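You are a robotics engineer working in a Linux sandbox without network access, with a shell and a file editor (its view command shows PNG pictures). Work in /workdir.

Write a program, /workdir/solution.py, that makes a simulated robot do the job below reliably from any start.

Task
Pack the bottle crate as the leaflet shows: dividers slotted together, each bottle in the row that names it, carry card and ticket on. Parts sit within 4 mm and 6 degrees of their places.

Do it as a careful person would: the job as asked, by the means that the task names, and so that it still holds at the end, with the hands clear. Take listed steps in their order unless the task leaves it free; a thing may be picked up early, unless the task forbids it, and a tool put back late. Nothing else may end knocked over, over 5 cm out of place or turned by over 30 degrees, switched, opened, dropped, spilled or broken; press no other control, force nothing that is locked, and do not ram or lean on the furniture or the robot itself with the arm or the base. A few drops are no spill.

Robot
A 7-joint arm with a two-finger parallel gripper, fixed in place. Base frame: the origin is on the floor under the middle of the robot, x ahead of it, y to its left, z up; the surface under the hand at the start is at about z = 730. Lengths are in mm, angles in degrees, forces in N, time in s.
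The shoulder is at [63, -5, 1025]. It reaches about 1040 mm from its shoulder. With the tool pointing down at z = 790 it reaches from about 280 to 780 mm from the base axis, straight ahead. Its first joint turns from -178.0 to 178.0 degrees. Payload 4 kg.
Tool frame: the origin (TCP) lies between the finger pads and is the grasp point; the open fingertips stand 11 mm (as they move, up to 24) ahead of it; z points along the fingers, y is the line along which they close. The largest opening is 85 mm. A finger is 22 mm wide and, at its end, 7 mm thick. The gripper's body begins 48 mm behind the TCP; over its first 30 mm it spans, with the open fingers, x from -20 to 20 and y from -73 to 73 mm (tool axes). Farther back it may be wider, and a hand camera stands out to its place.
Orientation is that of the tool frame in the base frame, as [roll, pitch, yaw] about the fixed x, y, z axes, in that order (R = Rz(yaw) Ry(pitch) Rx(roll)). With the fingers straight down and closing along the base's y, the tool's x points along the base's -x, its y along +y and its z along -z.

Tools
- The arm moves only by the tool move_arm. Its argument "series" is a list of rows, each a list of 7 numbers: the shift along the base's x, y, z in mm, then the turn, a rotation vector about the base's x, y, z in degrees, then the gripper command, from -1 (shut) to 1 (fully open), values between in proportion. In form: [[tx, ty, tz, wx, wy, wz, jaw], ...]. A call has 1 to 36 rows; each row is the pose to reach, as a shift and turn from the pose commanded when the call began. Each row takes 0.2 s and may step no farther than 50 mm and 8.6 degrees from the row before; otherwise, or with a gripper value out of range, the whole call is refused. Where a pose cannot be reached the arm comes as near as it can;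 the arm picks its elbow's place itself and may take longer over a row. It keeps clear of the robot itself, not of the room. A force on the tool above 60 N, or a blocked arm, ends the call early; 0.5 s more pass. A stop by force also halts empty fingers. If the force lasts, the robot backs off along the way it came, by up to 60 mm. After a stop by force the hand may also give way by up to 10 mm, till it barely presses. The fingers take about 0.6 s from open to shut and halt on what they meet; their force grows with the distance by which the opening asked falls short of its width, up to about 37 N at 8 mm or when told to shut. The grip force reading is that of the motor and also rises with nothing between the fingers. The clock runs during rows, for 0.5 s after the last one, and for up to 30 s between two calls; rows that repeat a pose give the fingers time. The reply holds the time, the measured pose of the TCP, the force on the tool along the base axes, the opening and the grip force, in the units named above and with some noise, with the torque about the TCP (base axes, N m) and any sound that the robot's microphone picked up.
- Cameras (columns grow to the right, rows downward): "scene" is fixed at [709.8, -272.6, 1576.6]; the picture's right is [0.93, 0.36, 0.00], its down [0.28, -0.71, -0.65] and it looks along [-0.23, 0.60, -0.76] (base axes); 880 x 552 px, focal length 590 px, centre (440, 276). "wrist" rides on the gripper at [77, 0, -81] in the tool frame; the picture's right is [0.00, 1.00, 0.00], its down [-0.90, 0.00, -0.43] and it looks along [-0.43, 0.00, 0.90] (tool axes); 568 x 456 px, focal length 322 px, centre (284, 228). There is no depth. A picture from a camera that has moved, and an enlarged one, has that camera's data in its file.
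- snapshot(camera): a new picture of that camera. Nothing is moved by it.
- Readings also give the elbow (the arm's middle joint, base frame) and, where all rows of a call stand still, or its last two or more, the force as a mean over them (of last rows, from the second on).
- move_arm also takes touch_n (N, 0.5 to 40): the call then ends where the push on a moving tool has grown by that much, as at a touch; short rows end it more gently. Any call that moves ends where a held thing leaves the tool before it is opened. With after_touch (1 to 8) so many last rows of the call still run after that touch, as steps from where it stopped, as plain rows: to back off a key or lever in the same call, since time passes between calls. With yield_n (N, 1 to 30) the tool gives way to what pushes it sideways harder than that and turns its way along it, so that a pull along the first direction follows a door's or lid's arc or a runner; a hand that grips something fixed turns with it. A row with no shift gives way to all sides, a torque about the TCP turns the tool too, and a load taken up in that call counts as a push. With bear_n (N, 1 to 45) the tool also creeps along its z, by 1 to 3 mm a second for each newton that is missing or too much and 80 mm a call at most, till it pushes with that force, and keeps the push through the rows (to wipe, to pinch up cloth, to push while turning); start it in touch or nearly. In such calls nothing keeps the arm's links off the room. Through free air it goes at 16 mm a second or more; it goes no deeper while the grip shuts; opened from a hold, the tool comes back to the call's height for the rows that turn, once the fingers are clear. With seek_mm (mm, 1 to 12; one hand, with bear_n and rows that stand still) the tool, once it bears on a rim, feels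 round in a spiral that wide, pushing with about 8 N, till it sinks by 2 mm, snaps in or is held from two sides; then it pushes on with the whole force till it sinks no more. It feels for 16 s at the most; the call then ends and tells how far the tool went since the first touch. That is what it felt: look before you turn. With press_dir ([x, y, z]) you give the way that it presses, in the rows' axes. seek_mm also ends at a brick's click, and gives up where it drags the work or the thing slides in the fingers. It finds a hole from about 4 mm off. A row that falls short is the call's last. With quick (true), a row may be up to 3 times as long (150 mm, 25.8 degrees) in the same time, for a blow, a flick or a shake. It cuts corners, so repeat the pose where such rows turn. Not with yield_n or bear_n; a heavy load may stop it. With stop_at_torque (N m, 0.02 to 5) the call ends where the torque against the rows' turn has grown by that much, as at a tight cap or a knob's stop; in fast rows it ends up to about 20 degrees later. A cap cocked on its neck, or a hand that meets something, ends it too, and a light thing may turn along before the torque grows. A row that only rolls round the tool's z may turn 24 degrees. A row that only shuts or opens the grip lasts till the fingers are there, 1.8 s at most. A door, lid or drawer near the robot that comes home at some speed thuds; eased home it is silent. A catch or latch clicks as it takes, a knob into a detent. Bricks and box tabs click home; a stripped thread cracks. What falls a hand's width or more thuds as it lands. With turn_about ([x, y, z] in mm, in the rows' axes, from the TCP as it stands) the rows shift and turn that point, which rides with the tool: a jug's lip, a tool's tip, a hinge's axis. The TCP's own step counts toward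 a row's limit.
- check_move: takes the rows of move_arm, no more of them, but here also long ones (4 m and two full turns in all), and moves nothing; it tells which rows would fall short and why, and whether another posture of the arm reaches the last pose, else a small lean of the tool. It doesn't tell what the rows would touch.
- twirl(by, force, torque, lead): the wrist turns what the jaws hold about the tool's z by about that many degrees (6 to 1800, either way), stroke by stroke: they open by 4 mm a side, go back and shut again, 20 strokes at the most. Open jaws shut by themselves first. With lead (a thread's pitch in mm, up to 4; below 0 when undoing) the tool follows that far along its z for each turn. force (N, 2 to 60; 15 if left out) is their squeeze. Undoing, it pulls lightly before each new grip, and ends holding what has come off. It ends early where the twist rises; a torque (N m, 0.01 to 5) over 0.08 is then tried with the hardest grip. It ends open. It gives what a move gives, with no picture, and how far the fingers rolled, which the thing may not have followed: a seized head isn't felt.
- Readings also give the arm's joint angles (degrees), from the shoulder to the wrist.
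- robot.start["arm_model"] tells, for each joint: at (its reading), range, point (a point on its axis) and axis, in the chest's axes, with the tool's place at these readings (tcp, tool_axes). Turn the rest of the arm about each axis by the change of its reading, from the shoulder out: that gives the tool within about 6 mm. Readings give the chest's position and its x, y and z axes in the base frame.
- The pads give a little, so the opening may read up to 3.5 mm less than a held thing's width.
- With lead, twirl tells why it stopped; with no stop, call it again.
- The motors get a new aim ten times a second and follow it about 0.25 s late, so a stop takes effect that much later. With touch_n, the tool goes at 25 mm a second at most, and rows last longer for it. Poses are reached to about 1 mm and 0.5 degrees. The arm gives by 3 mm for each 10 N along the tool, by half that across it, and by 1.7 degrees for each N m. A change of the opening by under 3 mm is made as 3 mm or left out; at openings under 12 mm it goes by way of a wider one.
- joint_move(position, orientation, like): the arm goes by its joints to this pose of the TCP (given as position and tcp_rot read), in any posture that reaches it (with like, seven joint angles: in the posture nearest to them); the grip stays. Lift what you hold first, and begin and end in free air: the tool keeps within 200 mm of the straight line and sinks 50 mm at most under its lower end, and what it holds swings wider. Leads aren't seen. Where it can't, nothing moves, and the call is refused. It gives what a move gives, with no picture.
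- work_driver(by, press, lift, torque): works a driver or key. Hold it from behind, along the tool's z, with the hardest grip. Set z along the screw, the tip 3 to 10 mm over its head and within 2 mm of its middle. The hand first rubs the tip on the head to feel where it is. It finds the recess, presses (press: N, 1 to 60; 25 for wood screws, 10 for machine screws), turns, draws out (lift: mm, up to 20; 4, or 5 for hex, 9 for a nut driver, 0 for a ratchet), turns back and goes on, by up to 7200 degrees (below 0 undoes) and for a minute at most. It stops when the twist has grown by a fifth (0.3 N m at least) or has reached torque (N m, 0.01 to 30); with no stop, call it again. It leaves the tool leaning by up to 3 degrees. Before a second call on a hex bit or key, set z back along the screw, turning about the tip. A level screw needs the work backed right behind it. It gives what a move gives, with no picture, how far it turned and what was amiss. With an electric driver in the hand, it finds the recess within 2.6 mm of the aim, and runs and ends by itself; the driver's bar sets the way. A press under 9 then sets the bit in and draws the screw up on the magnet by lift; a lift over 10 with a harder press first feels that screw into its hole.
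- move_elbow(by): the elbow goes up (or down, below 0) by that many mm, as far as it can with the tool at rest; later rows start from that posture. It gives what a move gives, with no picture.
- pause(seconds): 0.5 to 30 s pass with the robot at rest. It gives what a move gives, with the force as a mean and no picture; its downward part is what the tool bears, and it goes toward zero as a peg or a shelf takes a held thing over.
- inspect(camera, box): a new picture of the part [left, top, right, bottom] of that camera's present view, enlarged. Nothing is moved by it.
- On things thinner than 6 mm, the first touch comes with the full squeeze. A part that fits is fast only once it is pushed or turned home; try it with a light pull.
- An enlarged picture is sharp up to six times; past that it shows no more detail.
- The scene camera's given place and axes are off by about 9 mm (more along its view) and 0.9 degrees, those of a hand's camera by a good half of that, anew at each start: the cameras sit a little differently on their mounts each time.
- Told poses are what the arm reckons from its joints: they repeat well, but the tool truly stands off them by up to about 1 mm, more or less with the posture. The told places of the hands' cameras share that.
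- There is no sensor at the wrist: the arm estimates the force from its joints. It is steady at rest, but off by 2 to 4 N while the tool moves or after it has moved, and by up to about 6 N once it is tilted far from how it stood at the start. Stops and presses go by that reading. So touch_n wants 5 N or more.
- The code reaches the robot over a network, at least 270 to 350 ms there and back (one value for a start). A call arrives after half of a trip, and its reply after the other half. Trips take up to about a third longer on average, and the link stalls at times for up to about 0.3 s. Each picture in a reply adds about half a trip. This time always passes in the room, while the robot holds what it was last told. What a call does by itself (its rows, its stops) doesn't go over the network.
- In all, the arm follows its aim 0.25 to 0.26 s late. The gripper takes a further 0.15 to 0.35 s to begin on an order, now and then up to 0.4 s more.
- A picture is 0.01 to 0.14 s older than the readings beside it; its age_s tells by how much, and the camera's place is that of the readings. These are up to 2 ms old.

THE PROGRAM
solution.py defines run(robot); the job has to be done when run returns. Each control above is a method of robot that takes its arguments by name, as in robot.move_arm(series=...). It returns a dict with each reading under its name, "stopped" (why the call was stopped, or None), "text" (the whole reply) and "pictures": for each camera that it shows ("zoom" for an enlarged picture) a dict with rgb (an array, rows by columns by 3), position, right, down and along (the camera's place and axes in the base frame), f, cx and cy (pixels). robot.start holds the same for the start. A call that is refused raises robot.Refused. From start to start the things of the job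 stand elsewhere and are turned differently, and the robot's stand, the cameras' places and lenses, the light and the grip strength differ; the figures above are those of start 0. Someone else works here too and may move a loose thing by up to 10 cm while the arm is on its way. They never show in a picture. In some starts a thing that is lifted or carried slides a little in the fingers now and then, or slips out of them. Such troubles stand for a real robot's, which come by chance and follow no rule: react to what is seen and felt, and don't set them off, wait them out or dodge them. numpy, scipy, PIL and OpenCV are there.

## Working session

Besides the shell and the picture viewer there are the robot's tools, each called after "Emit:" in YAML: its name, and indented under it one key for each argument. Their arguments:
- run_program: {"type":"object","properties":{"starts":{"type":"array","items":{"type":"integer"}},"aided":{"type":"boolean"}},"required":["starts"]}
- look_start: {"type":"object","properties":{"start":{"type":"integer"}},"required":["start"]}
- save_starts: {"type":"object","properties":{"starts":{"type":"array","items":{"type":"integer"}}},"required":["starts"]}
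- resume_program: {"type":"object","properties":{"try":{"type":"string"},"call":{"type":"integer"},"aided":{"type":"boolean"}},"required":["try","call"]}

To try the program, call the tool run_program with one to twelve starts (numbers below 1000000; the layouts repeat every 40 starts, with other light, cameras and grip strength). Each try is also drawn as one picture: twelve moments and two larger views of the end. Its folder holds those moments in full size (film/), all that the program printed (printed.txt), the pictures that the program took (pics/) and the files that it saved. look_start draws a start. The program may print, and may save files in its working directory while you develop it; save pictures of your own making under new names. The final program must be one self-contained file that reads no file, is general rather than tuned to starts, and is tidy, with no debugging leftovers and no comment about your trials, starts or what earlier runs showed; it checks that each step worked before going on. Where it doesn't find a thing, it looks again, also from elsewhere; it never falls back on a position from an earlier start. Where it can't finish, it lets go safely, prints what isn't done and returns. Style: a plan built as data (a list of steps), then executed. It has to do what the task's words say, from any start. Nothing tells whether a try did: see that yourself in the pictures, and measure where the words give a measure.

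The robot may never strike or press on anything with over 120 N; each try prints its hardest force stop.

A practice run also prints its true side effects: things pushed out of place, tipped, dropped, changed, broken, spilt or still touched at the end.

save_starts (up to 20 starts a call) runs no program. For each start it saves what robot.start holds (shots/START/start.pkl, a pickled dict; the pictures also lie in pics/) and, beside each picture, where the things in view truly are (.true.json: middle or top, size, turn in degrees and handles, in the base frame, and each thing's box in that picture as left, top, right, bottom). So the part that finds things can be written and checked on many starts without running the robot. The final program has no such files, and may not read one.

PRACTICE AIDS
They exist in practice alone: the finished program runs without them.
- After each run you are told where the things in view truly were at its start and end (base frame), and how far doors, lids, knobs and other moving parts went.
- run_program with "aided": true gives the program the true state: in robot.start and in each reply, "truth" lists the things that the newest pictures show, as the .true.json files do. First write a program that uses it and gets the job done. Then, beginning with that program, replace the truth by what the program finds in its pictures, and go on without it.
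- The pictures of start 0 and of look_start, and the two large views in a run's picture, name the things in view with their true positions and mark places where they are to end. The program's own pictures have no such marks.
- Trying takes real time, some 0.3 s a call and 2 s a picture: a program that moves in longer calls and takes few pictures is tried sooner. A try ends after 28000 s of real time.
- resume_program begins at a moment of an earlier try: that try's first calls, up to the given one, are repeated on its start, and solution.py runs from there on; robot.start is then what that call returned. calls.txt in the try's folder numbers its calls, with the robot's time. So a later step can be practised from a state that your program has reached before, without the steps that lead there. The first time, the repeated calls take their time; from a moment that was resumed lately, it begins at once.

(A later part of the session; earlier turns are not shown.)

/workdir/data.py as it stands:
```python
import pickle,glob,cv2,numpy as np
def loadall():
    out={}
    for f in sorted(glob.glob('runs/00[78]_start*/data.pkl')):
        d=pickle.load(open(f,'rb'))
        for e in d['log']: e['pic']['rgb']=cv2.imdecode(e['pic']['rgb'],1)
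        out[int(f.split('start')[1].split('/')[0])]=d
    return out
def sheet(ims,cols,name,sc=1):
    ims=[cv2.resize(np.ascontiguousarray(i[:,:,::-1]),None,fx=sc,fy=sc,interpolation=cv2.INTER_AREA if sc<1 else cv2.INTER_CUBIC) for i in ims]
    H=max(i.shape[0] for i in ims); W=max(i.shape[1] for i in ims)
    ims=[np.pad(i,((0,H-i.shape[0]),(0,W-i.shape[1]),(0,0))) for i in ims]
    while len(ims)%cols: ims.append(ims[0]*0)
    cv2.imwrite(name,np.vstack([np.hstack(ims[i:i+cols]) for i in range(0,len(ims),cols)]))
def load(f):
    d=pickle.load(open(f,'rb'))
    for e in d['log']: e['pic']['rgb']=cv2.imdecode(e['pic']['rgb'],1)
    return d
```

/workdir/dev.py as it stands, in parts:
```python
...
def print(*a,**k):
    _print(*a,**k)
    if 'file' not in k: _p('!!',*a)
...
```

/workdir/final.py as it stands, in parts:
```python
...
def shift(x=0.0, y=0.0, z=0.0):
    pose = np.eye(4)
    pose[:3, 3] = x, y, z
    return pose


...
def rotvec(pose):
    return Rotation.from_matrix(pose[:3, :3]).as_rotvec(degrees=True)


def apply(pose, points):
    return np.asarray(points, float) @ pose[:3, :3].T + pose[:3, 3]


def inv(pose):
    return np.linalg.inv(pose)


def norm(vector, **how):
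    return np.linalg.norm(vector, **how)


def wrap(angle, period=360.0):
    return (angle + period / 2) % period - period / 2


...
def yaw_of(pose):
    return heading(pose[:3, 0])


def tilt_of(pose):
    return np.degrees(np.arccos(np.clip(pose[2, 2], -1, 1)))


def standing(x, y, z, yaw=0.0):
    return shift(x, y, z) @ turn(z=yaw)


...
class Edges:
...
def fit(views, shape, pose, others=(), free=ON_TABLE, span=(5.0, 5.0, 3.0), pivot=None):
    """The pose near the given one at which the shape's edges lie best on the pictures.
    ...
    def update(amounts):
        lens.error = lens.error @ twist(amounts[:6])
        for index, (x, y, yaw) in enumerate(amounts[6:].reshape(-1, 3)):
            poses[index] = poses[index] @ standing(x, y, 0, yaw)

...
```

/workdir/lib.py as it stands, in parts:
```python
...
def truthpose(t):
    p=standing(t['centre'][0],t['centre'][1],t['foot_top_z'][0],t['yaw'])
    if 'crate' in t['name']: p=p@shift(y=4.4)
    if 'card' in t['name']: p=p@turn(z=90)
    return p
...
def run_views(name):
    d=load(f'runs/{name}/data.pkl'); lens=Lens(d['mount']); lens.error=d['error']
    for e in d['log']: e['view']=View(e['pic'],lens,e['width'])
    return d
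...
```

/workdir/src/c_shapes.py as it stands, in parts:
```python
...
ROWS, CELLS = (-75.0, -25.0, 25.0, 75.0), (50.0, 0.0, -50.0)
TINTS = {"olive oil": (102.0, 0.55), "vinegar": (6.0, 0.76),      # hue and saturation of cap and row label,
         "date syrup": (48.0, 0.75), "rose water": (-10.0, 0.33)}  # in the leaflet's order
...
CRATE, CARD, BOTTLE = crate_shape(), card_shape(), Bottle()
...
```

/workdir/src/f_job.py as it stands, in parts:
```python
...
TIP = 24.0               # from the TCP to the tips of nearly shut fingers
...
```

Emit:
run_program:
  starts: [7,4,1,14,3,17]
  aided: true

```text
start 7: the program ran to its end; ended at 1061 s after 511 calls; force stops 0; side effects: none; picture: runs/013_start7/film.png
truly, at the start (base frame, mm): bottle crate middle [429.0, 176.0, 780.0], turned -90.0 degrees; short divider middle [283.0, 511.0, 767.0], turned -90.0 degrees; short divider middle [317.0, 511.0, 767.0], turned -90.0 degrees; short divider middle [351.0, 510.0, 767.0], turned -90.0 degrees; long divider middle [384.0, 465.0, 767.0], turned -90.0 degrees; long divider middle [418.0, 465.0, 767.0], turned -90.0 degrees; carry card middle [524.0, 464.0, 765.0], turned -90.0 degrees; round ticket middle [316.0, 371.0, 756.0], turned -90.0 degrees; small olive oil bottle middle [485.0, -165.0, 792.0], turned 169.0 degrees; small olive oil bottle middle [325.0, -250.0, 792.0], turned -16.0 degrees; small olive oil bottle middle [565.0, -80.0, 792.0], turned -117.0 degrees; small vinegar bottle middle [405.0, -165.0, 792.0], turned 58.0 degrees; small vinegar bottle middle [325.0, -80.0, 792.0], turned -90.0 degrees; small vinegar bottle middle [565.0, -250.0, 792.0], turned -43.0 degrees; small date syrup bottle middle [405.0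, -250.0, 792.0], turned 95.0 degrees; small date syrup bottle middle [485.0, -250.0, 792.0], turned -154.0 degrees
truly, at the end (base frame, mm): bottle crate middle [430.0, 176.0, 780.0], turned -90.0 degrees; short divider middle [435.0, 176.0, 769.0], turned 179.0 degrees; short divider middle [435.0, 226.0, 769.0], turned 180.0 degrees; short divider middle [434.0, 126.0, 769.0], turned 178.0 degrees; long divider middle [459.0, 175.0, 769.0], turned -90.0 degrees; long divider middle [410.0, 176.0, 769.0], turned -90.0 degrees; carry card middle [524.0, 464.0, 765.0], turned -90.0 degrees; round ticket middle [316.0, 371.0, 756.0], turned -90.0 degrees; small olive oil bottle middle [434.0, 249.0, 794.0], turned -101.0 degrees; small olive oil bottle middle [484.0, 249.0, 794.0], turned 74.0 degrees; small olive oil bottle middle [383.0, 250.0, 794.0], turned -27.0 degrees; small vinegar bottle middle [435.0, 199.0, 794.0], turned 148.0 degrees; small vinegar bottle middle [484.0, 199.0, 794.0], turned -1.0 degrees; small vinegar bottle middle [384.0, 201.0, 794.0], turned 47.0 degrees; small date syrup bottle middle [485.0, 147.0, 794.0], turned -176.0 degrees; small date syrup bottle middle [476.0, -250.0, 792.0], turned -150.0 degrees
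date syrup: it is not seen in its place
date syrup: it does not go in
date syrup: it does not go in
date syrup: it does not go in
date syrup: it does not go in
Giving up: it does not go in. Not done: date syrup, date syrup, date syrup, rose water, rose water, rose water, carry card, ticket.

start 4: the program ran to its end; ended at 897 s after 438 calls; force stops 0; side effects: none; picture: runs/013_start4/film.png
truly, at the start (base frame, mm): bottle crate middle [449.0, 7.0, 780.0], turned -87.0 degrees; short divider middle [275.0, 400.0, 767.0], turned -90.0 degrees; short divider middle [309.0, 401.0, 767.0], turned -90.0 degrees; short divider middle [343.0, 401.0, 767.0], turned -90.0 degrees; long divider middle [377.0, 356.0, 767.0], turned -90.0 degrees; long divider middle [411.0, 356.0, 767.0], turned -90.0 degrees; carry card middle [517.0, 357.0, 765.0], turned -90.0 degrees; round ticket middle [310.0, 261.0, 756.0], turned -90.0 degrees; small olive oil bottle middle [485.0, -265.0, 792.0], turned 169.0 degrees; small olive oil bottle middle [325.0, -350.0, 792.0], turned -16.0 degrees; small olive oil bottle middle [565.0, -180.0, 792.0], turned -117.0 degrees; small vinegar bottle middle [405.0, -265.0, 792.0], turned 58.0 degrees; small vinegar bottle middle [325.0, -180.0, 792.0], turned -90.0 degrees; small vinegar bottle middle [565.0, -350.0, 792.0], turned -43.0 degrees; small date syrup bottle middle [405.0, -350.0, 792.0], turned 95.0 degrees; small date syrup bottle middle [485.0, -350.0, 792.0], turned -154.0 degrees
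truly, at the end (base frame, mm): bottle crate middle [450.0, 7.0, 780.0], turned -87.0 degrees; short divider middle [455.0, 8.0, 769.0], turned -177.0 degrees; short divider middle [452.0, 58.0, 769.0], turned -177.0 degrees; short divider middle [457.0, -42.0, 769.0], turned -178.0 degrees; long divider middle [480.0, 9.0, 769.0], turned -87.0 degrees; long divider middle [430.0, 7.0, 769.0], turned -87.0 degrees; carry card middle [457.0, 9.0, 861.0], turned -87.0 degrees; round ticket middle [369.0, 3.0, 756.0], turned -87.0 degrees; small olive oil bottle middle [451.0, 81.0, 794.0], turned -99.0 degrees; small olive oil bottle middle [502.0, 83.0, 794.0], turned 76.0 degrees; small olive oil bottle middle [402.0, 80.0, 794.0], turned -25.0 degrees; small vinegar bottle middle [453.0, 31.0, 794.0], turned 149.0 degrees; small vinegar bottle middle [505.0, 34.0, 794.0], turned 2.0 degrees; small vinegar bottle middle [404.0, 29.0, 794.0], turned 50.0 degrees; small date syrup bottle middle [506.0, -15.0, 794.0], turned 127.0 degrees; small date syrup bottle middle [457.0, -15.0, 794.0], turned -121.0 degrees
vinegar: stopped in row 6: the held thing left the tool; the commanded pose is now the measured one
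ticket: the arm fell short of a pose
The crate is packed.

start 1: the program ran to its end; ended at 854 s after 414 calls; force stops 0; side effects: none; picture: runs/013_start1/film.png
truly, at the start (base frame, mm): bottle crate middle [248.0, 454.0, 780.0], turned -45.0 degrees; short divider middle [-93.0, 571.0, 767.0], turned -45.0 degrees; short divider middle [-69.0, 595.0, 767.0], turned -45.0 degrees; short divider middle [-45.0, 619.0, 767.0], turned -45.0 degrees; long divider middle [11.0, 612.0, 767.0], turned -45.0 degrees; long divider middle [35.0, 636.0, 767.0], turned -45.0 degrees; carry card middle [109.0, 711.0, 765.0], turned -45.0 degrees; round ticket middle [30.0, 497.0, 756.0], turned -45.0 degrees; small olive oil bottle middle [495.0, 262.0, 792.0], turned -146.0 degrees; small olive oil bottle middle [442.0, 89.0, 792.0], turned 29.0 degrees; small olive oil bottle middle [491.0, 378.0, 792.0], turned -72.0 degrees; small vinegar bottle middle [438.0, 205.0, 792.0], turned 103.0 degrees; small vinegar bottle middle [322.0, 209.0, 792.0], turned -45.0 degrees; small vinegar bottle middle [612.0, 258.0, 792.0], turned 2.0 degrees; small date syrup bottle middle [498.0, 145.0, 792.0], turned 140.0 degrees; small date syrup bottle middle [555.0, 202.0, 792.0], turned -109.0 degrees
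truly, at the end (base frame, mm): bottle crate middle [248.0, 454.0, 780.0], turned -45.0 degrees; short divider middle [251.0, 457.0, 769.0], turned -135.0 degrees; short divider middle [216.0, 493.0, 769.0], turned -135.0 degrees; short divider middle [287.0, 421.0, 769.0], turned -135.0 degrees; long divider middle [234.0, 439.0, 769.0], turned -45.0 degrees; carry card middle [251.0, 458.0, 861.0], turned -45.0 degrees; round ticket middle [191.0, 397.0, 756.0], turned -45.0 degrees; small olive oil bottle middle [198.0, 510.0, 794.0], turned -56.0 degrees; small olive oil bottle middle [234.0, 545.0, 794.0], turned 149.0 degrees; small olive oil bottle middle [163.0, 475.0, 794.0], turned 12.0 degrees; small vinegar bottle middle [233.0, 474.0, 794.0], turned -152.0 degrees; small vinegar bottle middle [270.0, 509.0, 794.0], turned 45.0 degrees; small vinegar bottle middle [198.0, 439.0, 794.0], turned 107.0 degrees; small date syrup bottle middle [304.0, 475.0, 794.0], turned -119.0 degrees; small date syrup bottle middle [270.0, 437.0, 794.0], turned -5.0 degrees; small date syrup bottle middle [235.0, 403.0, 794.0], turned 55.0 degrees
rose water: stopped in row 6: the held thing left the tool; the commanded pose is now the measured one
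The crate is packed.

start 14: the program ran to its end; ended at 774 s after 379 calls; force stops 0; side effects: none; picture: runs/013_start14/film.png
truly, at the start (base frame, mm): bottle crate middle [441.0, 57.0, 780.0], turned -80.0 degrees; short divider middle [286.0, 401.0, 767.0], turned -92.0 degrees; short divider middle [320.0, 400.0, 767.0], turned -92.0 degrees; short divider middle [354.0, 399.0, 767.0], turned -92.0 degrees; long divider middle [386.0, 352.0, 767.0], turned -92.0 degrees; long divider middle [420.0, 351.0, 767.0], turned -92.0 degrees; carry card middle [526.0, 347.0, 765.0], turned -92.0 degrees; round ticket middle [314.0, 260.0, 756.0], turned -92.0 degrees; small olive oil bottle middle [485.0, -265.0, 792.0], turned 169.0 degrees; small olive oil bottle middle [325.0, -350.0, 792.0], turned -16.0 degrees; small olive oil bottle middle [565.0, -180.0, 792.0], turned -117.0 degrees; small vinegar bottle middle [405.0, -265.0, 792.0], turned 58.0 degrees; small vinegar bottle middle [325.0, -180.0, 792.0], turned -90.0 degrees; small vinegar bottle middle [565.0, -350.0, 792.0], turned -43.0 degrees; small date syrup bottle middle [405.0, -350.0, 792.0], turned 95.0 degrees; small date syrup bottle middle [485.0, -350.0, 792.0], turned -154.0 degrees
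truly, at the end (base frame, mm): bottle crate middle [442.0, 57.0, 780.0], turned -80.0 degrees; short divider middle [447.0, 58.0, 769.0], turned -170.0 degrees; short divider middle [437.0, 107.0, 769.0], turned -170.0 degrees; short divider middle [456.0, 9.0, 769.0], turned -170.0 degrees; carry card middle [450.0, 58.0, 861.0], turned -80.0 degrees; round ticket middle [361.0, 42.0, 756.0], turned -80.0 degrees; small olive oil bottle middle [433.0, 131.0, 794.0], turned -90.0 degrees; small olive oil bottle middle [482.0, 139.0, 794.0], turned 87.0 degrees; small olive oil bottle middle [385.0, 122.0, 794.0], turned -16.0 degrees; small vinegar bottle middle [443.0, 81.0, 794.0], turned 158.0 degrees; small vinegar bottle middle [492.0, 91.0, 794.0], turned 10.0 degrees; small vinegar bottle middle [393.0, 73.0, 794.0], turned 57.0 degrees; small date syrup bottle middle [500.0, 42.0, 794.0], turned 135.0 degrees; small date syrup bottle middle [451.0, 35.0, 794.0], turned -114.0 degrees; small date syrup bottle middle [402.0, 25.0, 794.0], turned -55.0 degrees; small rose water bottle middle [460.0, -17.0, 794.0], turned 46.0 degrees
The crate is packed.

start 3: the program ran to its end; ended at 761 s after 372 calls; force stops 0; side effects: none; picture: runs/013_start3/film.png
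truly, at the start (base frame, mm): bottle crate middle [399.0, 315.0, 780.0], turned -52.0 degrees; short divider middle [4.0, 457.0, 767.0], turned -44.0 degrees; short divider middle [28.0, 481.0, 767.0], turned -44.0 degrees; short divider middle [51.0, 506.0, 767.0], turned -44.0 degrees; long divider middle [107.0, 499.0, 767.0], turned -44.0 degrees; long divider middle [131.0, 524.0, 767.0], turned -44.0 degrees; carry card middle [204.0, 600.0, 765.0], turned -44.0 degrees; round ticket middle [128.0, 384.0, 756.0], turned -44.0 degrees; small olive oil bottle middle [636.0, 120.0, 792.0], turned -146.0 degrees; small olive oil bottle middle [583.0, -53.0, 792.0], turned 29.0 degrees; small olive oil bottle middle [633.0, 237.0, 792.0], turned -72.0 degrees; small vinegar bottle middle [580.0, 64.0, 792.0], turned 103.0 degrees; small vinegar bottle middle [463.0, 67.0, 792.0], turned -45.0 degrees; small vinegar bottle middle [753.0, 117.0, 792.0], turned 2.0 degrees; small date syrup bottle middle [640.0, 4.0, 792.0], turned 140.0 degrees; small date syrup bottle middle [697.0, 60.0, 792.0], turned -109.0 degrees
truly, at the end (base frame, mm): bottle crate middle [399.0, 316.0, 780.0], turned -52.0 degrees; short divider middle [404.0, 318.0, 769.0], turned -142.0 degrees; short divider middle [373.0, 357.0, 769.0], turned -142.0 degrees; short divider middle [435.0, 278.0, 769.0], turned -142.0 degrees; long divider middle [384.0, 303.0, 769.0], turned -52.0 degrees; carry card middle [403.0, 319.0, 861.0], turned -53.0 degrees; round ticket middle [335.0, 265.0, 756.0], turned -52.0 degrees; small olive oil bottle middle [357.0, 376.0, 794.0], turned -33.0 degrees; small olive oil bottle middle [397.0, 407.0, 794.0], turned 157.0 degrees; small olive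 oil bottle middle [318.0, 347.0, 794.0], turned 26.0 degrees; small vinegar bottle middle [389.0, 337.0, 794.0], turned -144.0 degrees; small vinegar bottle middle [349.0, 306.0, 794.0], turned 115.0 degrees; small date syrup bottle middle [459.0, 328.0, 794.0], turned -107.0 degrees; small date syrup bottle middle [420.0, 296.0, 794.0], turned 4.0 degrees; small date syrup bottle middle [380.0, 266.0, 794.0], turned 63.0 degrees; small rose water bottle middle [449.0, 260.0, 794.0], turned 14.0 degrees
The crate is packed.

start 17: the program ran to its end; ended at 778 s after 374 calls; force stops 0; side effects: none; picture: runs/013_start17/film.png
truly, at the start (base frame, mm): bottle crate middle [456.0, 120.0, 780.0], turned -82.0 degrees; short divider middle [277.0, 470.0, 767.0], turned -89.0 degrees; short divider middle [311.0, 471.0, 767.0], turned -89.0 degrees; short divider middle [345.0, 472.0, 767.0], turned -89.0 degrees; long divider middle [380.0, 428.0, 767.0], turned -89.0 degrees; long divider middle [414.0, 429.0, 767.0], turned -89.0 degrees; carry card middle [520.0, 431.0, 765.0], turned -89.0 degrees; round ticket middle [314.0, 331.0, 756.0], turned -89.0 degrees; small olive oil bottle middle [485.0, -165.0, 792.0], turned 169.0 degrees; small olive oil bottle middle [325.0, -250.0, 792.0], turned -16.0 degrees; small olive oil bottle middle [565.0, -80.0, 792.0], turned -117.0 degrees; small vinegar bottle middle [405.0, -165.0, 792.0], turned 58.0 degrees; small vinegar bottle middle [325.0, -80.0, 792.0], turned -90.0 degrees; small vinegar bottle middle [565.0, -250.0, 792.0], turned -43.0 degrees; small date syrup bottle middle [405.0, -250.0, 792.0], turned 95.0 degrees; small date syrup bottle middle [485.0, -250.0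, 792.0], turned -154.0 degrees
truly, at the end (base frame, mm): bottle crate middle [456.0, 120.0, 780.0], turned -82.0 degrees; short divider middle [462.0, 121.0, 769.0], turned -172.0 degrees; short divider middle [454.0, 170.0, 769.0], turned -172.0 degrees; short divider middle [468.0, 71.0, 769.0], turned -172.0 degrees; long divider middle [437.0, 117.0, 769.0], turned -82.0 degrees; carry card middle [461.0, 122.0, 861.0], turned -82.0 degrees; round ticket middle [376.0, 108.0, 756.0], turned -82.0 degrees; small olive oil bottle middle [451.0, 194.0, 794.0], turned -93.0 degrees; small olive oil bottle middle [500.0, 201.0, 794.0], turned 82.0 degrees; small olive oil bottle middle [401.0, 187.0, 794.0], turned -19.0 degrees; small vinegar bottle middle [458.0, 145.0, 794.0], turned 156.0 degrees; small vinegar bottle middle [506.0, 151.0, 794.0], turned 8.0 degrees; small vinegar bottle middle [409.0, 138.0, 794.0], turned 55.0 degrees; small date syrup bottle middle [515.0, 101.0, 794.0], turned -167.0 degrees; small date syrup bottle middle [465.0, 94.0, 794.0], turned -56.0 degrees; small date syrup bottle middle [415.0, 87.0, 794.0], turned 19.0 degrees
The crate is packed.
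```

```bash
cd /workdir && grep -n "date syrup lean" runs/013_start7/log.txt | head -3; awk '/date syrup lean/{c++} c>=1' runs/013_start7/log.txt | cut -c1-160 | head -48; echo; grep -B9 -A6 '!! vinegar' runs/013_start4/log.txt | cut -c1-170; echo;  grep -B9 -A6 '!! rose' runs/013_start1/log.txt | cut -c1-170
```

```text
116:[225 497s] date syrup lean 0 strain 0 joints [ 14.  22. -23. 111.  11.  49.  47.]
132:[270 590s] date syrup lean 0 strain 0 joints [ -4.  20. -22.  94.  -3.  68.  98.]
168:[336 719s] date syrup lean 0 strain 0 joints [ 15.  18.   3.  95. -12.  70. 107.]
[225 497s] date syrup lean 0 strain 0 joints [ 14.  22. -23. 111.  11.  49.  47.]
[227 502s]    take bottle sup 0.89 e 0.87 n 91 d [-0.1  0.6  0. ] [0. 0. 0.] truth[-0.1  0.5  0. ] yaw -85.0 tilt 0
[229 504s]    take bottle sup 0.92 e 0.97 n 91 d [-0.1 -0.1  0. ] [0. 0. 0.] truth[-0.   0.6  0. ] yaw -85.0 tilt 0
[230 507s]    feel short -0.5 [-0.5 -1.2  1.9] 40.0
[232 509s]    see_hold bottle sup 0.90 e 0.97 n 86 d [0.4 0.6 1.3] [ 0.   0.3 -0. ] truth[-0.3  0.7 -1.4] yaw -85.1 tilt 0
[236 517s]    see_hold bottle sup 0.81 e 0.53 n 85 d [ 2.4  0.1 -0.4] [ 0.  -1.5  0. ] truth[-2.2  0.4 -1.1] yaw -85.1 tilt 0
[236 517s]    check_crate crate sup 0.82 e 0.69 n 312 d [0.7 0.3 0. ] [ 0.   0.  -0.2] truth[-1.9 -0.1  0. ] yaw 0.4 tilt 0
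[238 526s]    feel short 1.3 [-0.6 -1.   4. ] 24.8
[241 530s]    check_crate crate sup 0.76 e 0.81 n 345 d [-0.9 -0.2  0. ] [0.  0.  0.2] truth[-0.9  0.2  0. ] yaw 0.2 tilt 0
[241 530s]    shown_in_place bottle sup 0.98 e 0.91 n 84 d [3.7 1.  0. ] [0. 0. 0.] truth[-0.8 -0.1  0. ] yaw -85.8 tilt 0
[248 546s]    shown_in_place bottle sup 0.87 e 0.72 n 239 d [3.5 0.7 0. ] [ 0.  0. -0.] truth[-0.7  0.1  0. ] yaw -85.8 tilt 0
[248 546s] !! date syrup: it is not seen in its place
[264 573s]    check_crate crate sup 0.00 e 0.00 n 0 d [0. 0. 0.] [0. 0. 0.] truth[-1.1  0.2  0. ] yaw 0.2 tilt 0
[270 590s]    shown_in_place bottle sup 0.92 e 0.87 n 237 d [3.6 0.6 0. ] [ 0.  0. -0.] truth[-0.6  0.3  0. ] yaw -85.8 tilt 0
[270 590s] tints rose:-12/0.37 rose:-11/0.40 rose:-14/0.37 date:45/0.84 date:47/0.85
[270 590s] stock crate(434,175) rose (405,-81) rose (325,-166) rose (485,-81) date (485,-251) date (565,-166) carry(525,463) ticke(318,370)
[270 590s] date syrup lean 0 strain 0 joints [ -4.  20. -22.  94.  -3.  68.  98.]
[272 604s]    take bottle sup 0.92 e 0.87 n 91 d [0.8 0.7 0. ] [0. 0. 0.] truth[-0.6  0.3  0. ] yaw 26.0 tilt 0
[274 606s]    take bottle sup 0.96 e 0.97 n 91 d [-0.2 -0.2  0. ] [0. 0. 0.] truth[-0.4  0.5  0. ] yaw 26.0 tilt 0
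[275 609s]    feel short -0.1 [ 0.3 -0.3  0.1] 40.0
[277 611s]    see_hold bottle sup 0.97 e 0.97 n 86 d [-0.3  0.6 -0. ] [-0.  -0.1 -0. ] truth[-0.4  0.6 -0.3] yaw 26.0 tilt 0
[281 620s]    see_hold bottle sup 0.80 e 0.53 n 85 d [2.2 0.1 0.5] [-0. -1.  0.] truth[-2.4  0.2 -0.5] yaw 26.2 tilt 0
[281 620s]    check_crate crate sup 0.82 e 0.80 n 314 d [0.2 0.3 0. ] [ 0.   0.  -0.1] truth[-1.  -0.1  0. ] yaw 0.3 tilt 0
[283 624s]    stop: stopped in row 4: the force on the tool changed by as much as was aske [-0.1 -0.8 -1.4] 24.8
[283 624s]    feel short 119.7 [-0.1 -0.8 -1.4] 24.8
[286 626s]    see_hold bottle sup 0.82 e 0.60 n 85 d [-0.  0. -0.] [ 0. -0. -0.] truth[-1.4 -0.3 -1.4] yaw 26.2 tilt 0
[286 626s]    check_crate crate sup 0.80 e 0.79 n 310 d [ 0.2 -0.4  0. ] [0. 0. 0.] truth[-1.2  0.4  0. ] yaw 0.3 tilt 0
[288 631s]    stop: stopped in row 4: the force on the tool changed by as much as was aske [ 0.1 -0.5 -2.2] 24.8
[288 631s]    feel short 119.8 [ 0.1 -0.5 -2.2] 24.8
[291 633s]    see_hold bottle sup 0.80 e 0.53 n 85 d [-0.1  0.1  0.2] [ 0.   0.1 -0. ] truth[-2.4 -0.2 -1. ] yaw 26.2 tilt 0
[291 633s]    check_crate crate sup 0.82 e 0.84 n 313 d [-0.3  0.2  0. ] [ 0.   0.  -0.1] truth[-0.9  0.1  0. ] yaw 0.4 tilt 0
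[293 638s]    stop: stopped in row 4: the force on the tool changed by as much as was aske [-0.6 -0.6  0.9] 24.8
[293 638s]    feel short 119.7 [-0.6 -0.6  0.9] 24.8
[296 640s]    see_hold bottle sup 0.82 e 0.60 n 85 d [-0.2  0.1  0.1] [ 0.   0.1 -0. ] truth[-1.4 -0.3 -1.2] yaw 26.2 tilt 0
[296 640s]    check_crate crate sup 0.81 e 0.76 n 316 d [ 0.3 -0.2  0. ] [0. 0. 0.] truth[-1.2  0.3  0. ] yaw 0.3 tilt 0
[298 645s]    stop: stopped in row 4: the force on the tool changed by as much as was aske [ 0.1  0.6 -1. ] 24.8
[298 645s]    feel short 119.8 [ 0.1  0.6 -1. ] 24.8
[301 647s]    see_hold bottle sup 0.80 e 0.53 n 85 d [0.1 0.1 0.3] [0.  0.1 0. ] truth[-2.   0.7 -1.5] yaw 26.3 tilt 0
[301 647s]    check_crate crate sup 0.79 e 0.75 n 310 d [-0.3  0.4  0. ] [ 0.  0. -0.] truth[-0.9 -0.1  0. ] yaw 0.4 tilt 0
[303 651s]    stop: stopped in row 4: the force on the tool changed by as much as was aske [ 0.3  0.1 -2. ] 24.8
[303 651s]    feel short 119.7 [ 0.3  0.1 -2. ] 24.8
[306 654s]    see_hold bottle sup 0.80 e 0.53 n 85 d [-0.2  0.2  0.4] [ 0.   0.3 -0. ] truth[-2.2 -0.2 -1.1] yaw 26.2 tilt 0
[306 654s]    check_crate crate sup 0.82 e 0.76 n 312 d [-0.1 -0.2  0. ] [0. 0. 0.] truth[-0.9  0.1  0. ] yaw 0.3 tilt 0
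[308 658s]    stop: stopped in row 4: the force on the tool changed by as much as was aske [ 0.9 -1.2  1.5] 24.8
[308 658s]    feel short 119.6 [ 0.9 -1.2  1.5] 24.8
[308 658s] !! date syrup: it does not go in
[311 670s]    stop: stopped in row 16: the force on the tool changed by as much as was ask [0.  0.1 0.3] 24.8
[311 670s]    feel short 6.8 [0.  0.1 0.3] 24.8

[196 432s]    feel short 1.6 [ 1.4 -1.3  3. ] 24.8
[199 436s]    check_crate crate sup 0.85 e 0.95 n 326 d [-0.1 -0.1  0. ] [0. 0. 0.] truth[-0.5  0.   0. ] yaw 0.4 tilt 0
[199 436s]    shown_in_place bottle sup 0.85 e 0.67 n 79 d [0.9 0.9 0. ] [0. 0. 0.] truth[-0.9 -0.1  0. ] yaw 89.4 tilt 0
[199 436s] vinegar lean 0 strain 0 joints [ -6.  29. -16.  99.   9.  54.  80.]
[201 441s]    take bottle sup 0.90 e 0.77 n 91 d [0.1 0.1 0. ] [0. 0. 0.] truth[-0.3  0.   0. ] yaw 58.0 tilt 0
[203 443s]    take bottle sup 0.95 e 0.93 n 91 d [-0.1 -0.1  0. ] [0. 0. 0.] truth[-0.2  0.1  0. ] yaw 58.0 tilt 0
[204 446s]    feel short -0.5 [ 0.3 -1.4  1.7] 40.1
[206 448s]    see_hold bottle sup 0.91 e 0.97 n 88 d [-0.3  0.2  0. ] [ 0.  -0.3  0. ] truth[-0.5 -0.1 -0.1] yaw 58.0 tilt 0
[207 450s]    stop: stopped in row 6: the held thing left the tool; the commanded pose is  [ 1.3 -0.1  0.6] 0.0
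[207 450s] !! vinegar: stopped in row 6: the held thing left the tool; the commanded pose is now the measured one
[225 476s]    check_crate crate sup 0.00 e 0.00 n 0 d [0. 0. 0.] [ 0.  0. -0.] truth[0.1 0.2 0. ] yaw 0.5 tilt 0
[232 497s]    shown_in_place bottle sup 0.31 e 0.29 n 160 d [-0.2  3.5  0. ] [ 0.  0. -0.] 
[232 497s] tints rose:-8/0.38 vine:6/0.79 rose:-7/0.40 date:47/0.83 vine:7/0.71 date:49/0.83 rose:-7/0.39 date:50/0.85
[232 497s] stock crate(454,7) rose (325,-265) vineg(405,-264) rose (405,-180) date (565,-265) vineg(565,-350) date (485,-350) rose (485,-180) date (405,-350) carry(518,35
[232 497s] vinegar lean 0 strain 0 joints [  2.  16.  18.  99. -15.  69. 112.]
[234 512s]    take bottle sup 0.88 e 0.67 n 91 d [ 0.2 -0.6  0. ] [0. 0. 0.] truth[0.  0.1 0. ] yaw 56.0 tilt 0

[293 623s]    feel short 2.0 [0.3 1.5 2. ] 24.8
[296 627s]    check_crate crate sup 0.67 e 0.70 n 287 d [ 0.1 -0.1  0. ] [0. 0. 0.] truth[0.  0.7 0. ] yaw 0.2 tilt 0
[296 627s]    shown_in_place bottle sup 0.80 e 0.72 n 79 d [ 0.  -0.2  0. ] [0. 0. 0.] 
[296 627s] rose water lean 0 strain 0 joints [ 44.  38. -23.  83.  16.  62.  65.]
[298 631s]    take bottle sup 0.95 e 0.93 n 91 d [-0.3  0.2  0. ] [0. 0. 0.] 
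[300 633s]    take bottle sup 0.91 e 0.97 n 91 d [0.4 0.1 0. ] [0. 0. 0.] 
[301 636s]    feel short 0.0 [-0.1 -0.5  0.6] 40.0
[303 639s]    see_hold bottle sup 0.90 e 0.90 n 86 d [ 2.1  0.5 -1.3] [-0.  -1.7  0. ] 
[304 641s]    stop: stopped in row 6: the held thing left the tool; the commanded pose is  [ 0.2  0.7 -0.2] 0.0
[304 641s] !! rose water: stopped in row 6: the held thing left the tool; the commanded pose is now the measured one
[322 671s]    check_crate crate sup 0.00 e 0.00 n 0 d [-0.  0.  0.] [0. 0. 0.] truth[0.2 0.4 0. ] yaw 0.2 tilt 0
[329 690s]    shown_in_place bottle sup 0.33 e 0.38 n 233 d [-0.4  0.4  0. ] [0. 0. 0.] 
[329 690s] tints rose:-12/0.38 rose:-13/0.37
[329 690s] stock crate(251,457) rose (434,322) rose (377,265) carry(109,711) ticke(32,497)
[329 690s] rose water lean 0 strain 0 joints [ 24.  45. -69.  77.  33.  81.  69.]
[331 705s]    take bottle sup 0.93 e 0.87 n 88 d [ 0.6 -0.5  0. ] [0. 0. 0.] 
```

```bash
cd /workdir && awk '/carry card lean/{c++} c>=1' runs/013_start4/log.txt | cut -c1-160; grep -h "end cpu" runs/013*/log.txt
```

```text
[370 769s] carry card lean 0 strain 0 joints [ 36.  28.  67. 118. -32.  55. -40.]
[372 773s]    take carry card sup 1.00 e 1.00 n 258 d [-0.1 -0.4  0. ] [0. 0. 0.] truth[-0.2  0.1  0. ] yaw -0.4 tilt 0
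[374 776s]    take carry card sup 1.00 e 1.00 n 226 d [-0.1  0.2  0. ] [ 0.  0. -0.] truth[-0.1 -0.2  0. ] yaw -0.4 tilt 0
[375 778s]    feel short 0.0 [-0.7 -1.   0.5] 24.1
[377 781s]    see_hold carry card sup 0.99 e 0.98 n 166 d [-0.5  0.2 -0.2] [-0. -0. -0.] truth[-0.2  0.5 -0.3] yaw 0.5 tilt 0
[381 789s]    see_hold carry card sup 0.99 e 0.98 n 166 d [-0.   0.1  0.3] [0.  0.2 0. ] truth[ 0.1 -0.3 -0.2] yaw -0.3 tilt 0
[381 789s]    check_crate crate sup 0.87 e 0.82 n 150 d [-0.4  0.2  0. ] [0.  0.  0.3] truth[-0.  -0.4  0. ] yaw 0.3 tilt 0
[383 794s]    feel short 2.4 [-1.1 -0.2  5.6] 6.1
[386 798s]    check_crate crate sup 0.42 e 0.27 n 228 d [-0.9 -1.5  0. ] [0.  0.  0.2] truth[0.9 1.1 0. ] yaw 0.1 tilt 0
[392 811s]    shown_in_place carry card sup 0.99 e 0.99 n 530 d [-0.4  2.4  0. ] [ 0.   0.  -0.2] truth[-0.2  0.4  0. ] yaw -0.5 tilt 0
[392 811s] ticket lean 30 strain 1 joints [ 22.  20.  45.  99. -24.  73. 122.]
[396 818s]    take ticket sup 0.89 e 0.82 n 61 d [-0.7  0.5  0. ] [0.  0.  0.4] truth[0.6 0.1 0. ] yaw -0.7 tilt 0
[398 821s]    take ticket sup 0.89 e 0.94 n 37 d [-0.6 -0.6  0. ] [ 0.   0.  -0.2] truth[1.3 0.7 0. ] yaw -0.4 tilt 0
[399 824s]    feel short -0.1 [-0.4 -0.4 -1.4] 20.7
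[401 826s]    see_hold ticket sup 0.73 e 1.00 n 15 d [-0.1  0.6  0. ] [ 0.  -0.  -0.3] truth[ 0.6  0.3 -0.4] yaw 0.4 tilt 0
[405 834s]    see_hold ticket sup 0.86 e 1.00 n 14 d [-0.1  0.1  0. ] [-0.   0.   0.3] truth[0.1 7.9 2. ] yaw 0.4 tilt 22
[405 834s]    check_crate crate sup 0.85 e 0.97 n 78 d [ 0.8 -0.7  0. ] [ 0.   0.  -0.6] truth[-0.8  0.3  0. ] yaw 0.9 tilt 0
[408 838s]    see_hold ticket sup 0.93 e 1.00 n 15 d [ 0.2 -0.   0. ] [ 0.  0. -0.] truth[-0.4  7.4  2.5] yaw 0.2 tilt 22
[408 838s]    check_crate crate sup 0.75 e 0.91 n 77 d [ 0.  -0.3  0. ] [ 0.   0.  -0.1] truth[-0.9  0.6  0. ] yaw 0.9 tilt 0
[410 840s]    see_hold ticket sup 1.00 e 1.00 n 15 d [ 0.4 -0.1  0. ] [-0.   0.  -0.2] truth[-0.4  8.   2.4] yaw 0.4 tilt 22
[410 840s]    check_crate crate sup 0.90 e 0.97 n 77 d [-0.1  0.2  0. ] [0.  0.  0.1] truth[-0.7  0.4  0. ] yaw 0.9 tilt 0
[412 845s]    stop: stopped in row 10: the force on the tool changed by as much as was ask [ 0.4 -1.9 -2.1] 2.0
[412 845s]    feel short 4.5 [ 0.4 -1.9 -2.1] 2.0
[419 858s] !! ticket: the arm fell short of a pose
[437 896s]    check_crate crate sup 0.93 e 1.00 n 151 d [1.2 0.3 0. ] [ 0.   0.  -0.1] truth[-0.1 -0.4  0. ] yaw 0.5 tilt 0
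[437 896s]    blue 0.8
[437 896s]    blue 0.0
[438 896s]    check_crate crate sup 0.96 e 1.00 n 151 d [-0.  0.  0.] [ 0.  0. -0.] truth[-0.1 -0.5  0. ] yaw 0.6 tilt 0
[438 896s]    shown_in_place carry card sup 0.65 e 0.70 n 48 d [1.8 1.6 0. ] [0.  0.  0.7] truth[0.5 0.1 0. ] yaw -0.2 tilt 0
[438 896s] !! The crate is packed.
[438 896s] end cpu 74 lowest elbow 1258.0
[414 853s] end cpu 68 lowest elbow 1207.0
[379 774s] end cpu 62 lowest elbow 1278.9
[374 777s] end cpu 57 lowest elbow 1228.1
[372 759s] end cpu 52 lowest elbow 1260.9
[438 896s] end cpu 74 lowest elbow 1258.0
[511 1061s] end cpu 103 lowest elbow 1278.9
```

```bash
cd /workdir && grep -A32 "def .*ticket\|ticket:look" proto.py | tail -36 | cut -c1-190; grep -h "ticket lean" runs/013*/log.txt; cat > ev.py <<'E'
import sys,glob,pickle,numpy as np
from lib import *
def rel(T):
    cr=[t for t in T if 'crate' in t['name']]
    if not cr: return None
    c=truthpose(cr[0]); out={}
    for t in T:
        p=apply(inv(c),t['centre'])
        if 'crate' in t['name'] or abs(p[0])>110 or abs(p[1])>100: continue
        n=t['name']; yaw=wrap(t['yaw']-cr[0]['yaw'],90)
        if 'small' in n: 
            i=int(np.argmin(np.abs(np.array(ROWS)-p[0]))); j=int(np.argmin(np.abs(np.array(CELLS)-p[1]))); out[f'b{i}{j}']=(p-[ROWS[i],CELLS[j],64],t['tilt'],0,n.split()[1]==list(TINTS)[i].split()[0])
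        elif 'long' in n: out['L%+d'%np.sign(p[1])]=(p-[0,25*np.sign(p[1]),39],t['tilt'],yaw,True)
        elif 'short' in n: k=round(p[0]/50); out['S%+d'%k]=(p-[50*k,0,39],t['tilt'],yaw,True)
        elif 'card' in n: out['card']=(p-[0,0,131],t['tilt'],yaw,True)
        else: out['ticket']=(p-[0,-85.9,26],t['tilt'],yaw,True)
    return out
if __name__=='__main__':
  for r in sorted(sum([glob.glob(f'runs/{a}*') for a in sys.argv[1:]],[])):
    d=pickle.load(open(r+'/data.pkl','rb')); last={}; cards=[]
    for e in d['log']:
        o=rel(e['truth'] or [])
        if o:
            last.update(o)
            if 'card' in o and abs(o['card'][0][2])<3 and (not cards or norm(cards[-1]-o['card'][0])>0.5): cards.append(o['card'][0])
    w=sorted(((norm(v[0]),k) for k,v in last.items()),reverse=True)
    print(r[5:],len(last),'worst',' '.join(f'{k}:{last[k][0][0]:.1f},{last[k][0][1]:.1f},{last[k][0][2]:.0f}' for n,k in w[:4]),'tilt',max(v[1] for v in last.values()),'yaw',max(abs(v[2]) for v in last.values()),'rows',all(v[3] for v in last.values()),'card',[c[:2].round(1).tolist() for c in cards])
E
python ev.py 013
```

```text
[383 805s] ticket lean 0 strain 0 joints [ 28.  38. -53.  77.  20.  76.  78.]
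[341 706s] ticket lean 35 strain 2 joints [-24.  18. -27.  98.  -2.  68.  98.]
[341 719s] ticket lean 20 strain 0 joints [  4.  19.  -1.  93. -10.  70. 106.]
[339 702s] ticket lean 5 strain 0 joints [ 18.  27. -22.  84.  -0.  72.  95.]
[392 811s] ticket lean 30 strain 1 joints [ 22.  20.  45.  99. -24.  73. 122.]
013_start1 15 worst b21:2.6,-0.9,0 b10:1.7,0.0,0 S+1:0.9,-0.2,0 b11:0.3,-0.9,0 tilt 1 yaw 0.0 rows True card [[0.7, 0.5], [-0.7, 0.5]]
013_start14 15 worst card:0.4,3.7,0 b21:-1.8,0.6,0 b11:1.5,0.8,0 b00:1.2,-0.8,0 tilt 0 yaw 0.0 rows True card [[-0.3, -0.3], [-2.3, 0.1], [0.4, 3.7]]
013_start17 15 worst b20:2.0,1.4,0 b21:2.0,0.9,0 S+0:-0.2,1.7,0 b12:0.6,1.6,0 tilt 0 yaw 0.0 rows True card [[-0.3, 0.7], [-1.3, 0.8]]
013_start3 15 worst b21:3.7,-0.2,0 b10:2.7,-0.1,0 b20:2.5,0.3,0 b11:2.3,0.6,0 tilt 0 yaw 1.0 rows True card [[1.5, 0.8], [0.1, 0.6]]
013_start4 15 worst card:-1.6,2.7,0 b21:-2.7,1.4,0 b00:1.8,1.5,0 b10:0.9,1.9,0 tilt 0 yaw 1.0 rows True card [[1.3, 0.5], [-2.8, -0.2], [-1.6, 2.7]]
013_start7 12 worst b20:4.0,1.6,139 b11:2.0,0.6,0 b10:2.0,-0.4,0 b00:2.0,-0.4,0 tilt 0 yaw 2.0 rows True card []
```

```bash
cd /workdir && grep -n -i "pushed\|lean\|th=" runs/011_start7/solution.py | cut -c1-220 | tail -12; grep -h -i "ticket" runs/011_start{7,15}/*.txt | cut -c1-150 | head -8; python - <<'E'
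from lib import *
d=run_views('013_start14'); L=[e for e in d['log'] if 'post_ticket' in e['tag']]
print([(e['tag'],e['call']) for e in L]); sheet([e['view'].rgb for e in L[1:4]],3,'tmp/a.png',.7)
E
ls runs/013_start14/film
```

```text
74:def hand(place, yaw, lean=0.0):
75:    """A tool pose with the fingers down, its x at the yaw, the fingers leaning toward that x."""
76:    return shift(*place) @ turn(z=yaw) @ turn(x=180) @ turn(y=lean)
617:        log.append(dict(tag=tag,pic={**p,'rgb':cv2.imencode('.png',p['rgb'])[1]},width=a.width,pose=a.pose,truth=r['truth']))
622:    def grasp(shape,depth,flip,lean): return hand((0,0,shape.height-depth),flip,lean)@shift(z=-24)
628:                for lean in range(-35,36,5):
629:                    g=grasp(shape,depth,flip,lean)
633:                        opts.append((st*10+abs(lean)+abs(a.roll(src@g))/60+abs(a.roll(d@g))/60,flip,lean,f2))
634:            c,flip,lean,f2=min(opts); g=grasp(shape,depth,flip,lean)
648:            note('ticket lean',lean,round(c))
652:            a.line(shift(*(crate()[:3,:3]@[0,5,5]))@a.aim,step=1); snap('ticket:pushed')
674:        pickle.dump(dict(log=log,truth=robot.start['truth'],start={k:v for k,v in robot.start.items() if k!='pictures'}),open('data.pkl','wb'))
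ticket lean -5 6
ticket:open moved round ticket [340.0, 176.0, 770.0] -90.0 -> [342.0, 176.0, 771.0] -90.0 17
ticket:pushed moved round ticket [342.0, 176.0, 771.0] -90.0 -> [343.0, 176.0, 770.0] -90.0 14
ticket:off moved round ticket [343.0, 176.0, 770.0] -90.0 -> [343.0, 176.0, 770.0] -90.0 14
ticket [  0.  -90.4  40. ]
ticket lean -25 26
ticket:open moved round ticket [343.0, -33.0, 774.0] 97.0 -> [346.0, -33.0, 768.0] 97.0 13
ticket:pushed moved round ticket [346.0, -33.0, 768.0] 97.0 -> [350.0, -33.0, 756.0] 97.0 0
[('start/post_ticket/line_up', 355), ('start/post_ticket', 358), ('start/post_ticket', 360), ('start/post_ticket/ticket_sits', 370)]
00_0s.png
01_23s.png
02_59s.png
03_126s.png
04_163s.png
05_211s.png
06_263s.png
07_330s.png
08_412s.png
09_512s.png
10_637s.png
11_774s.png
```

View /workdir/tmp/a.png

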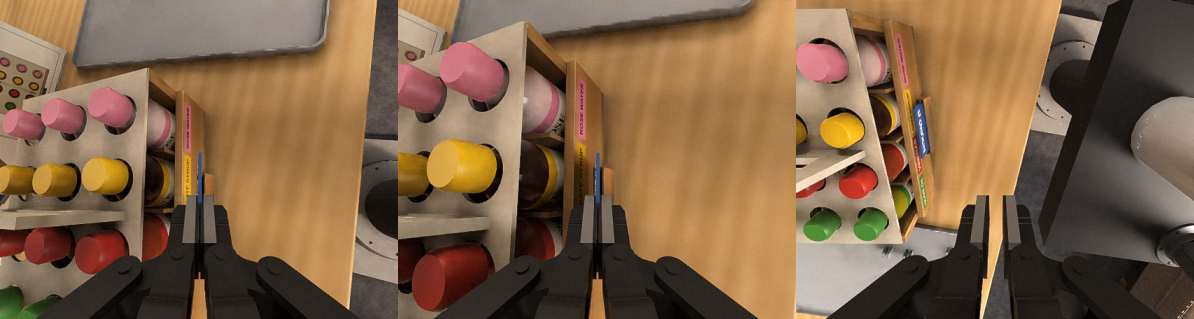

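```bash
cd /workdir && cat > t14.py <<'E'
from lib import *
import sys
res={k:[] for k in 'abc'}
for r in sorted(glob.glob('runs/013*')):
    d=run_views(r[5:]); L=d['log']
    for i,e in enumerate(L[:-1]):
        if e['tag']=='start/take' and 23<e['width']<26 and L[i+1]['tag']=='start/line_up':
            v0,v1=e['view'],L[i+1]['view']
            tip=apply(v0.tool,[0,0,TIP]); g=inv(v0.tool)@standing(tip[0],tip[1],734,yaw_of(v0.tool))
            lean=180-tilt_of(v0.tool)
            pivot=shift(z=106.5)
            for k,(free,span) in dict(a=((0,2,4,1),(6,10,3)),b=((0,2,1),(6,10,1.)),c=((2,0,1),(10,1.,1.))).items():
                f0=fit([v0],BOTTLE,v0.tool@g,free=free,span=span,pivot=pivot); h0=inv(v0.tool)@f0.pose
                f1=fit([v1],BOTTLE,v1.tool@h0,free=free,span=span,pivot=pivot); s=inv(h0)@inv(v1.tool)@f1.pose
                res[k].append([s[0,3],s[2,3],rotvec(s)[1],f0.support,f1.support])
for k,v in res.items():
    v=np.array(v); print(k,len(v),'x',np.sort(v[:,0])[[0,1,2,-3,-2,-1]],'z',np.sort(v[:,1])[[0,1,2,3,-3,-2,-1]],'pitch',np.sort(v[:,2])[[0,1,-2,-1]],'sup',v[:,3].min(),v[:,4].min())
E
python t14.py; grep -h "feel short" runs/013*/log.txt | awk '$5>3.5 && $5<30' | cut -c1-80 | head -30
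```

```text
a 71 x [-0.17 -0.15 -0.    2.32  2.32  2.43] z [-5.97 -3.22 -1.43 -1.34  1.46  4.64  5.18] pitch [-1.58 -1.52  0.89  1.32] sup 0.8470588235294118 0.735632183908046
b 71 x [-0.26 -0.25 -0.14  0.7   0.84  0.98] z [-6.37 -2.67 -0.7  -0.48  1.16  1.78  2.2 ] pitch [-0. -0.  0.  0.] sup 0.8470588235294118 0.7303370786516854
c 71 x [-0.28 -0.25 -0.15  0.68  0.86  0.97] z [-6.4  -2.51 -0.7  -0.53  1.37  1.81  2.18] pitch [-0. -0.  0.  0.] sup 0.8470588235294118 0.7078651685393258
[50 137s]    feel short 8.1 [ 0.6  0.9 -0.7] 2.8
[403 838s]    feel short 3.9 [-1.1 -0.1  1.1] 2.0
[362 744s]    feel short 7.7 [-0.4  3.8  1.5] 1.9
[362 756s]    feel short 8.2 [-1.3 -0.4  0.1] 2.0
[360 738s]    feel short 4.0 [ 0.4 -1.3  1.6] 2.1
[88 221s]    feel short 7.1 [ 0.1 -0.9  2.5] 2.7
[160 362s]    feel short 7.3 [ 1.  -1.7  0.7] 24.5
[295 636s]    feel short 3.8 [-0.5 -0.8  0.5] 24.5
[327 695s]    feel short 7.4 [-0.4  0.7  0.5] 24.8
[347 730s]    feel short 6.9 [-1.4 -2.9  0.7] 24.5
[412 845s]    feel short 4.5 [ 0.4 -1.9 -2.1] 2.0
[86 214s]    feel short 7.0 [-0.6  0.2  1.5] 2.7
[108 258s]    feel short 5.0 [ 0.4 -0.1  2.2] 2.7
[311 670s]    feel short 6.8 [0.  0.1 0.3] 24.8
[377 799s]    feel short 6.7 [ 0.1 -0.1  0. ] 24.8
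[443 926s]    feel short 6.7 [-0.6 -0.4  0.6] 24.8
[509 1057s]    feel short 6.2 [ 0.3 -0.8 -1.7] 24.8
```

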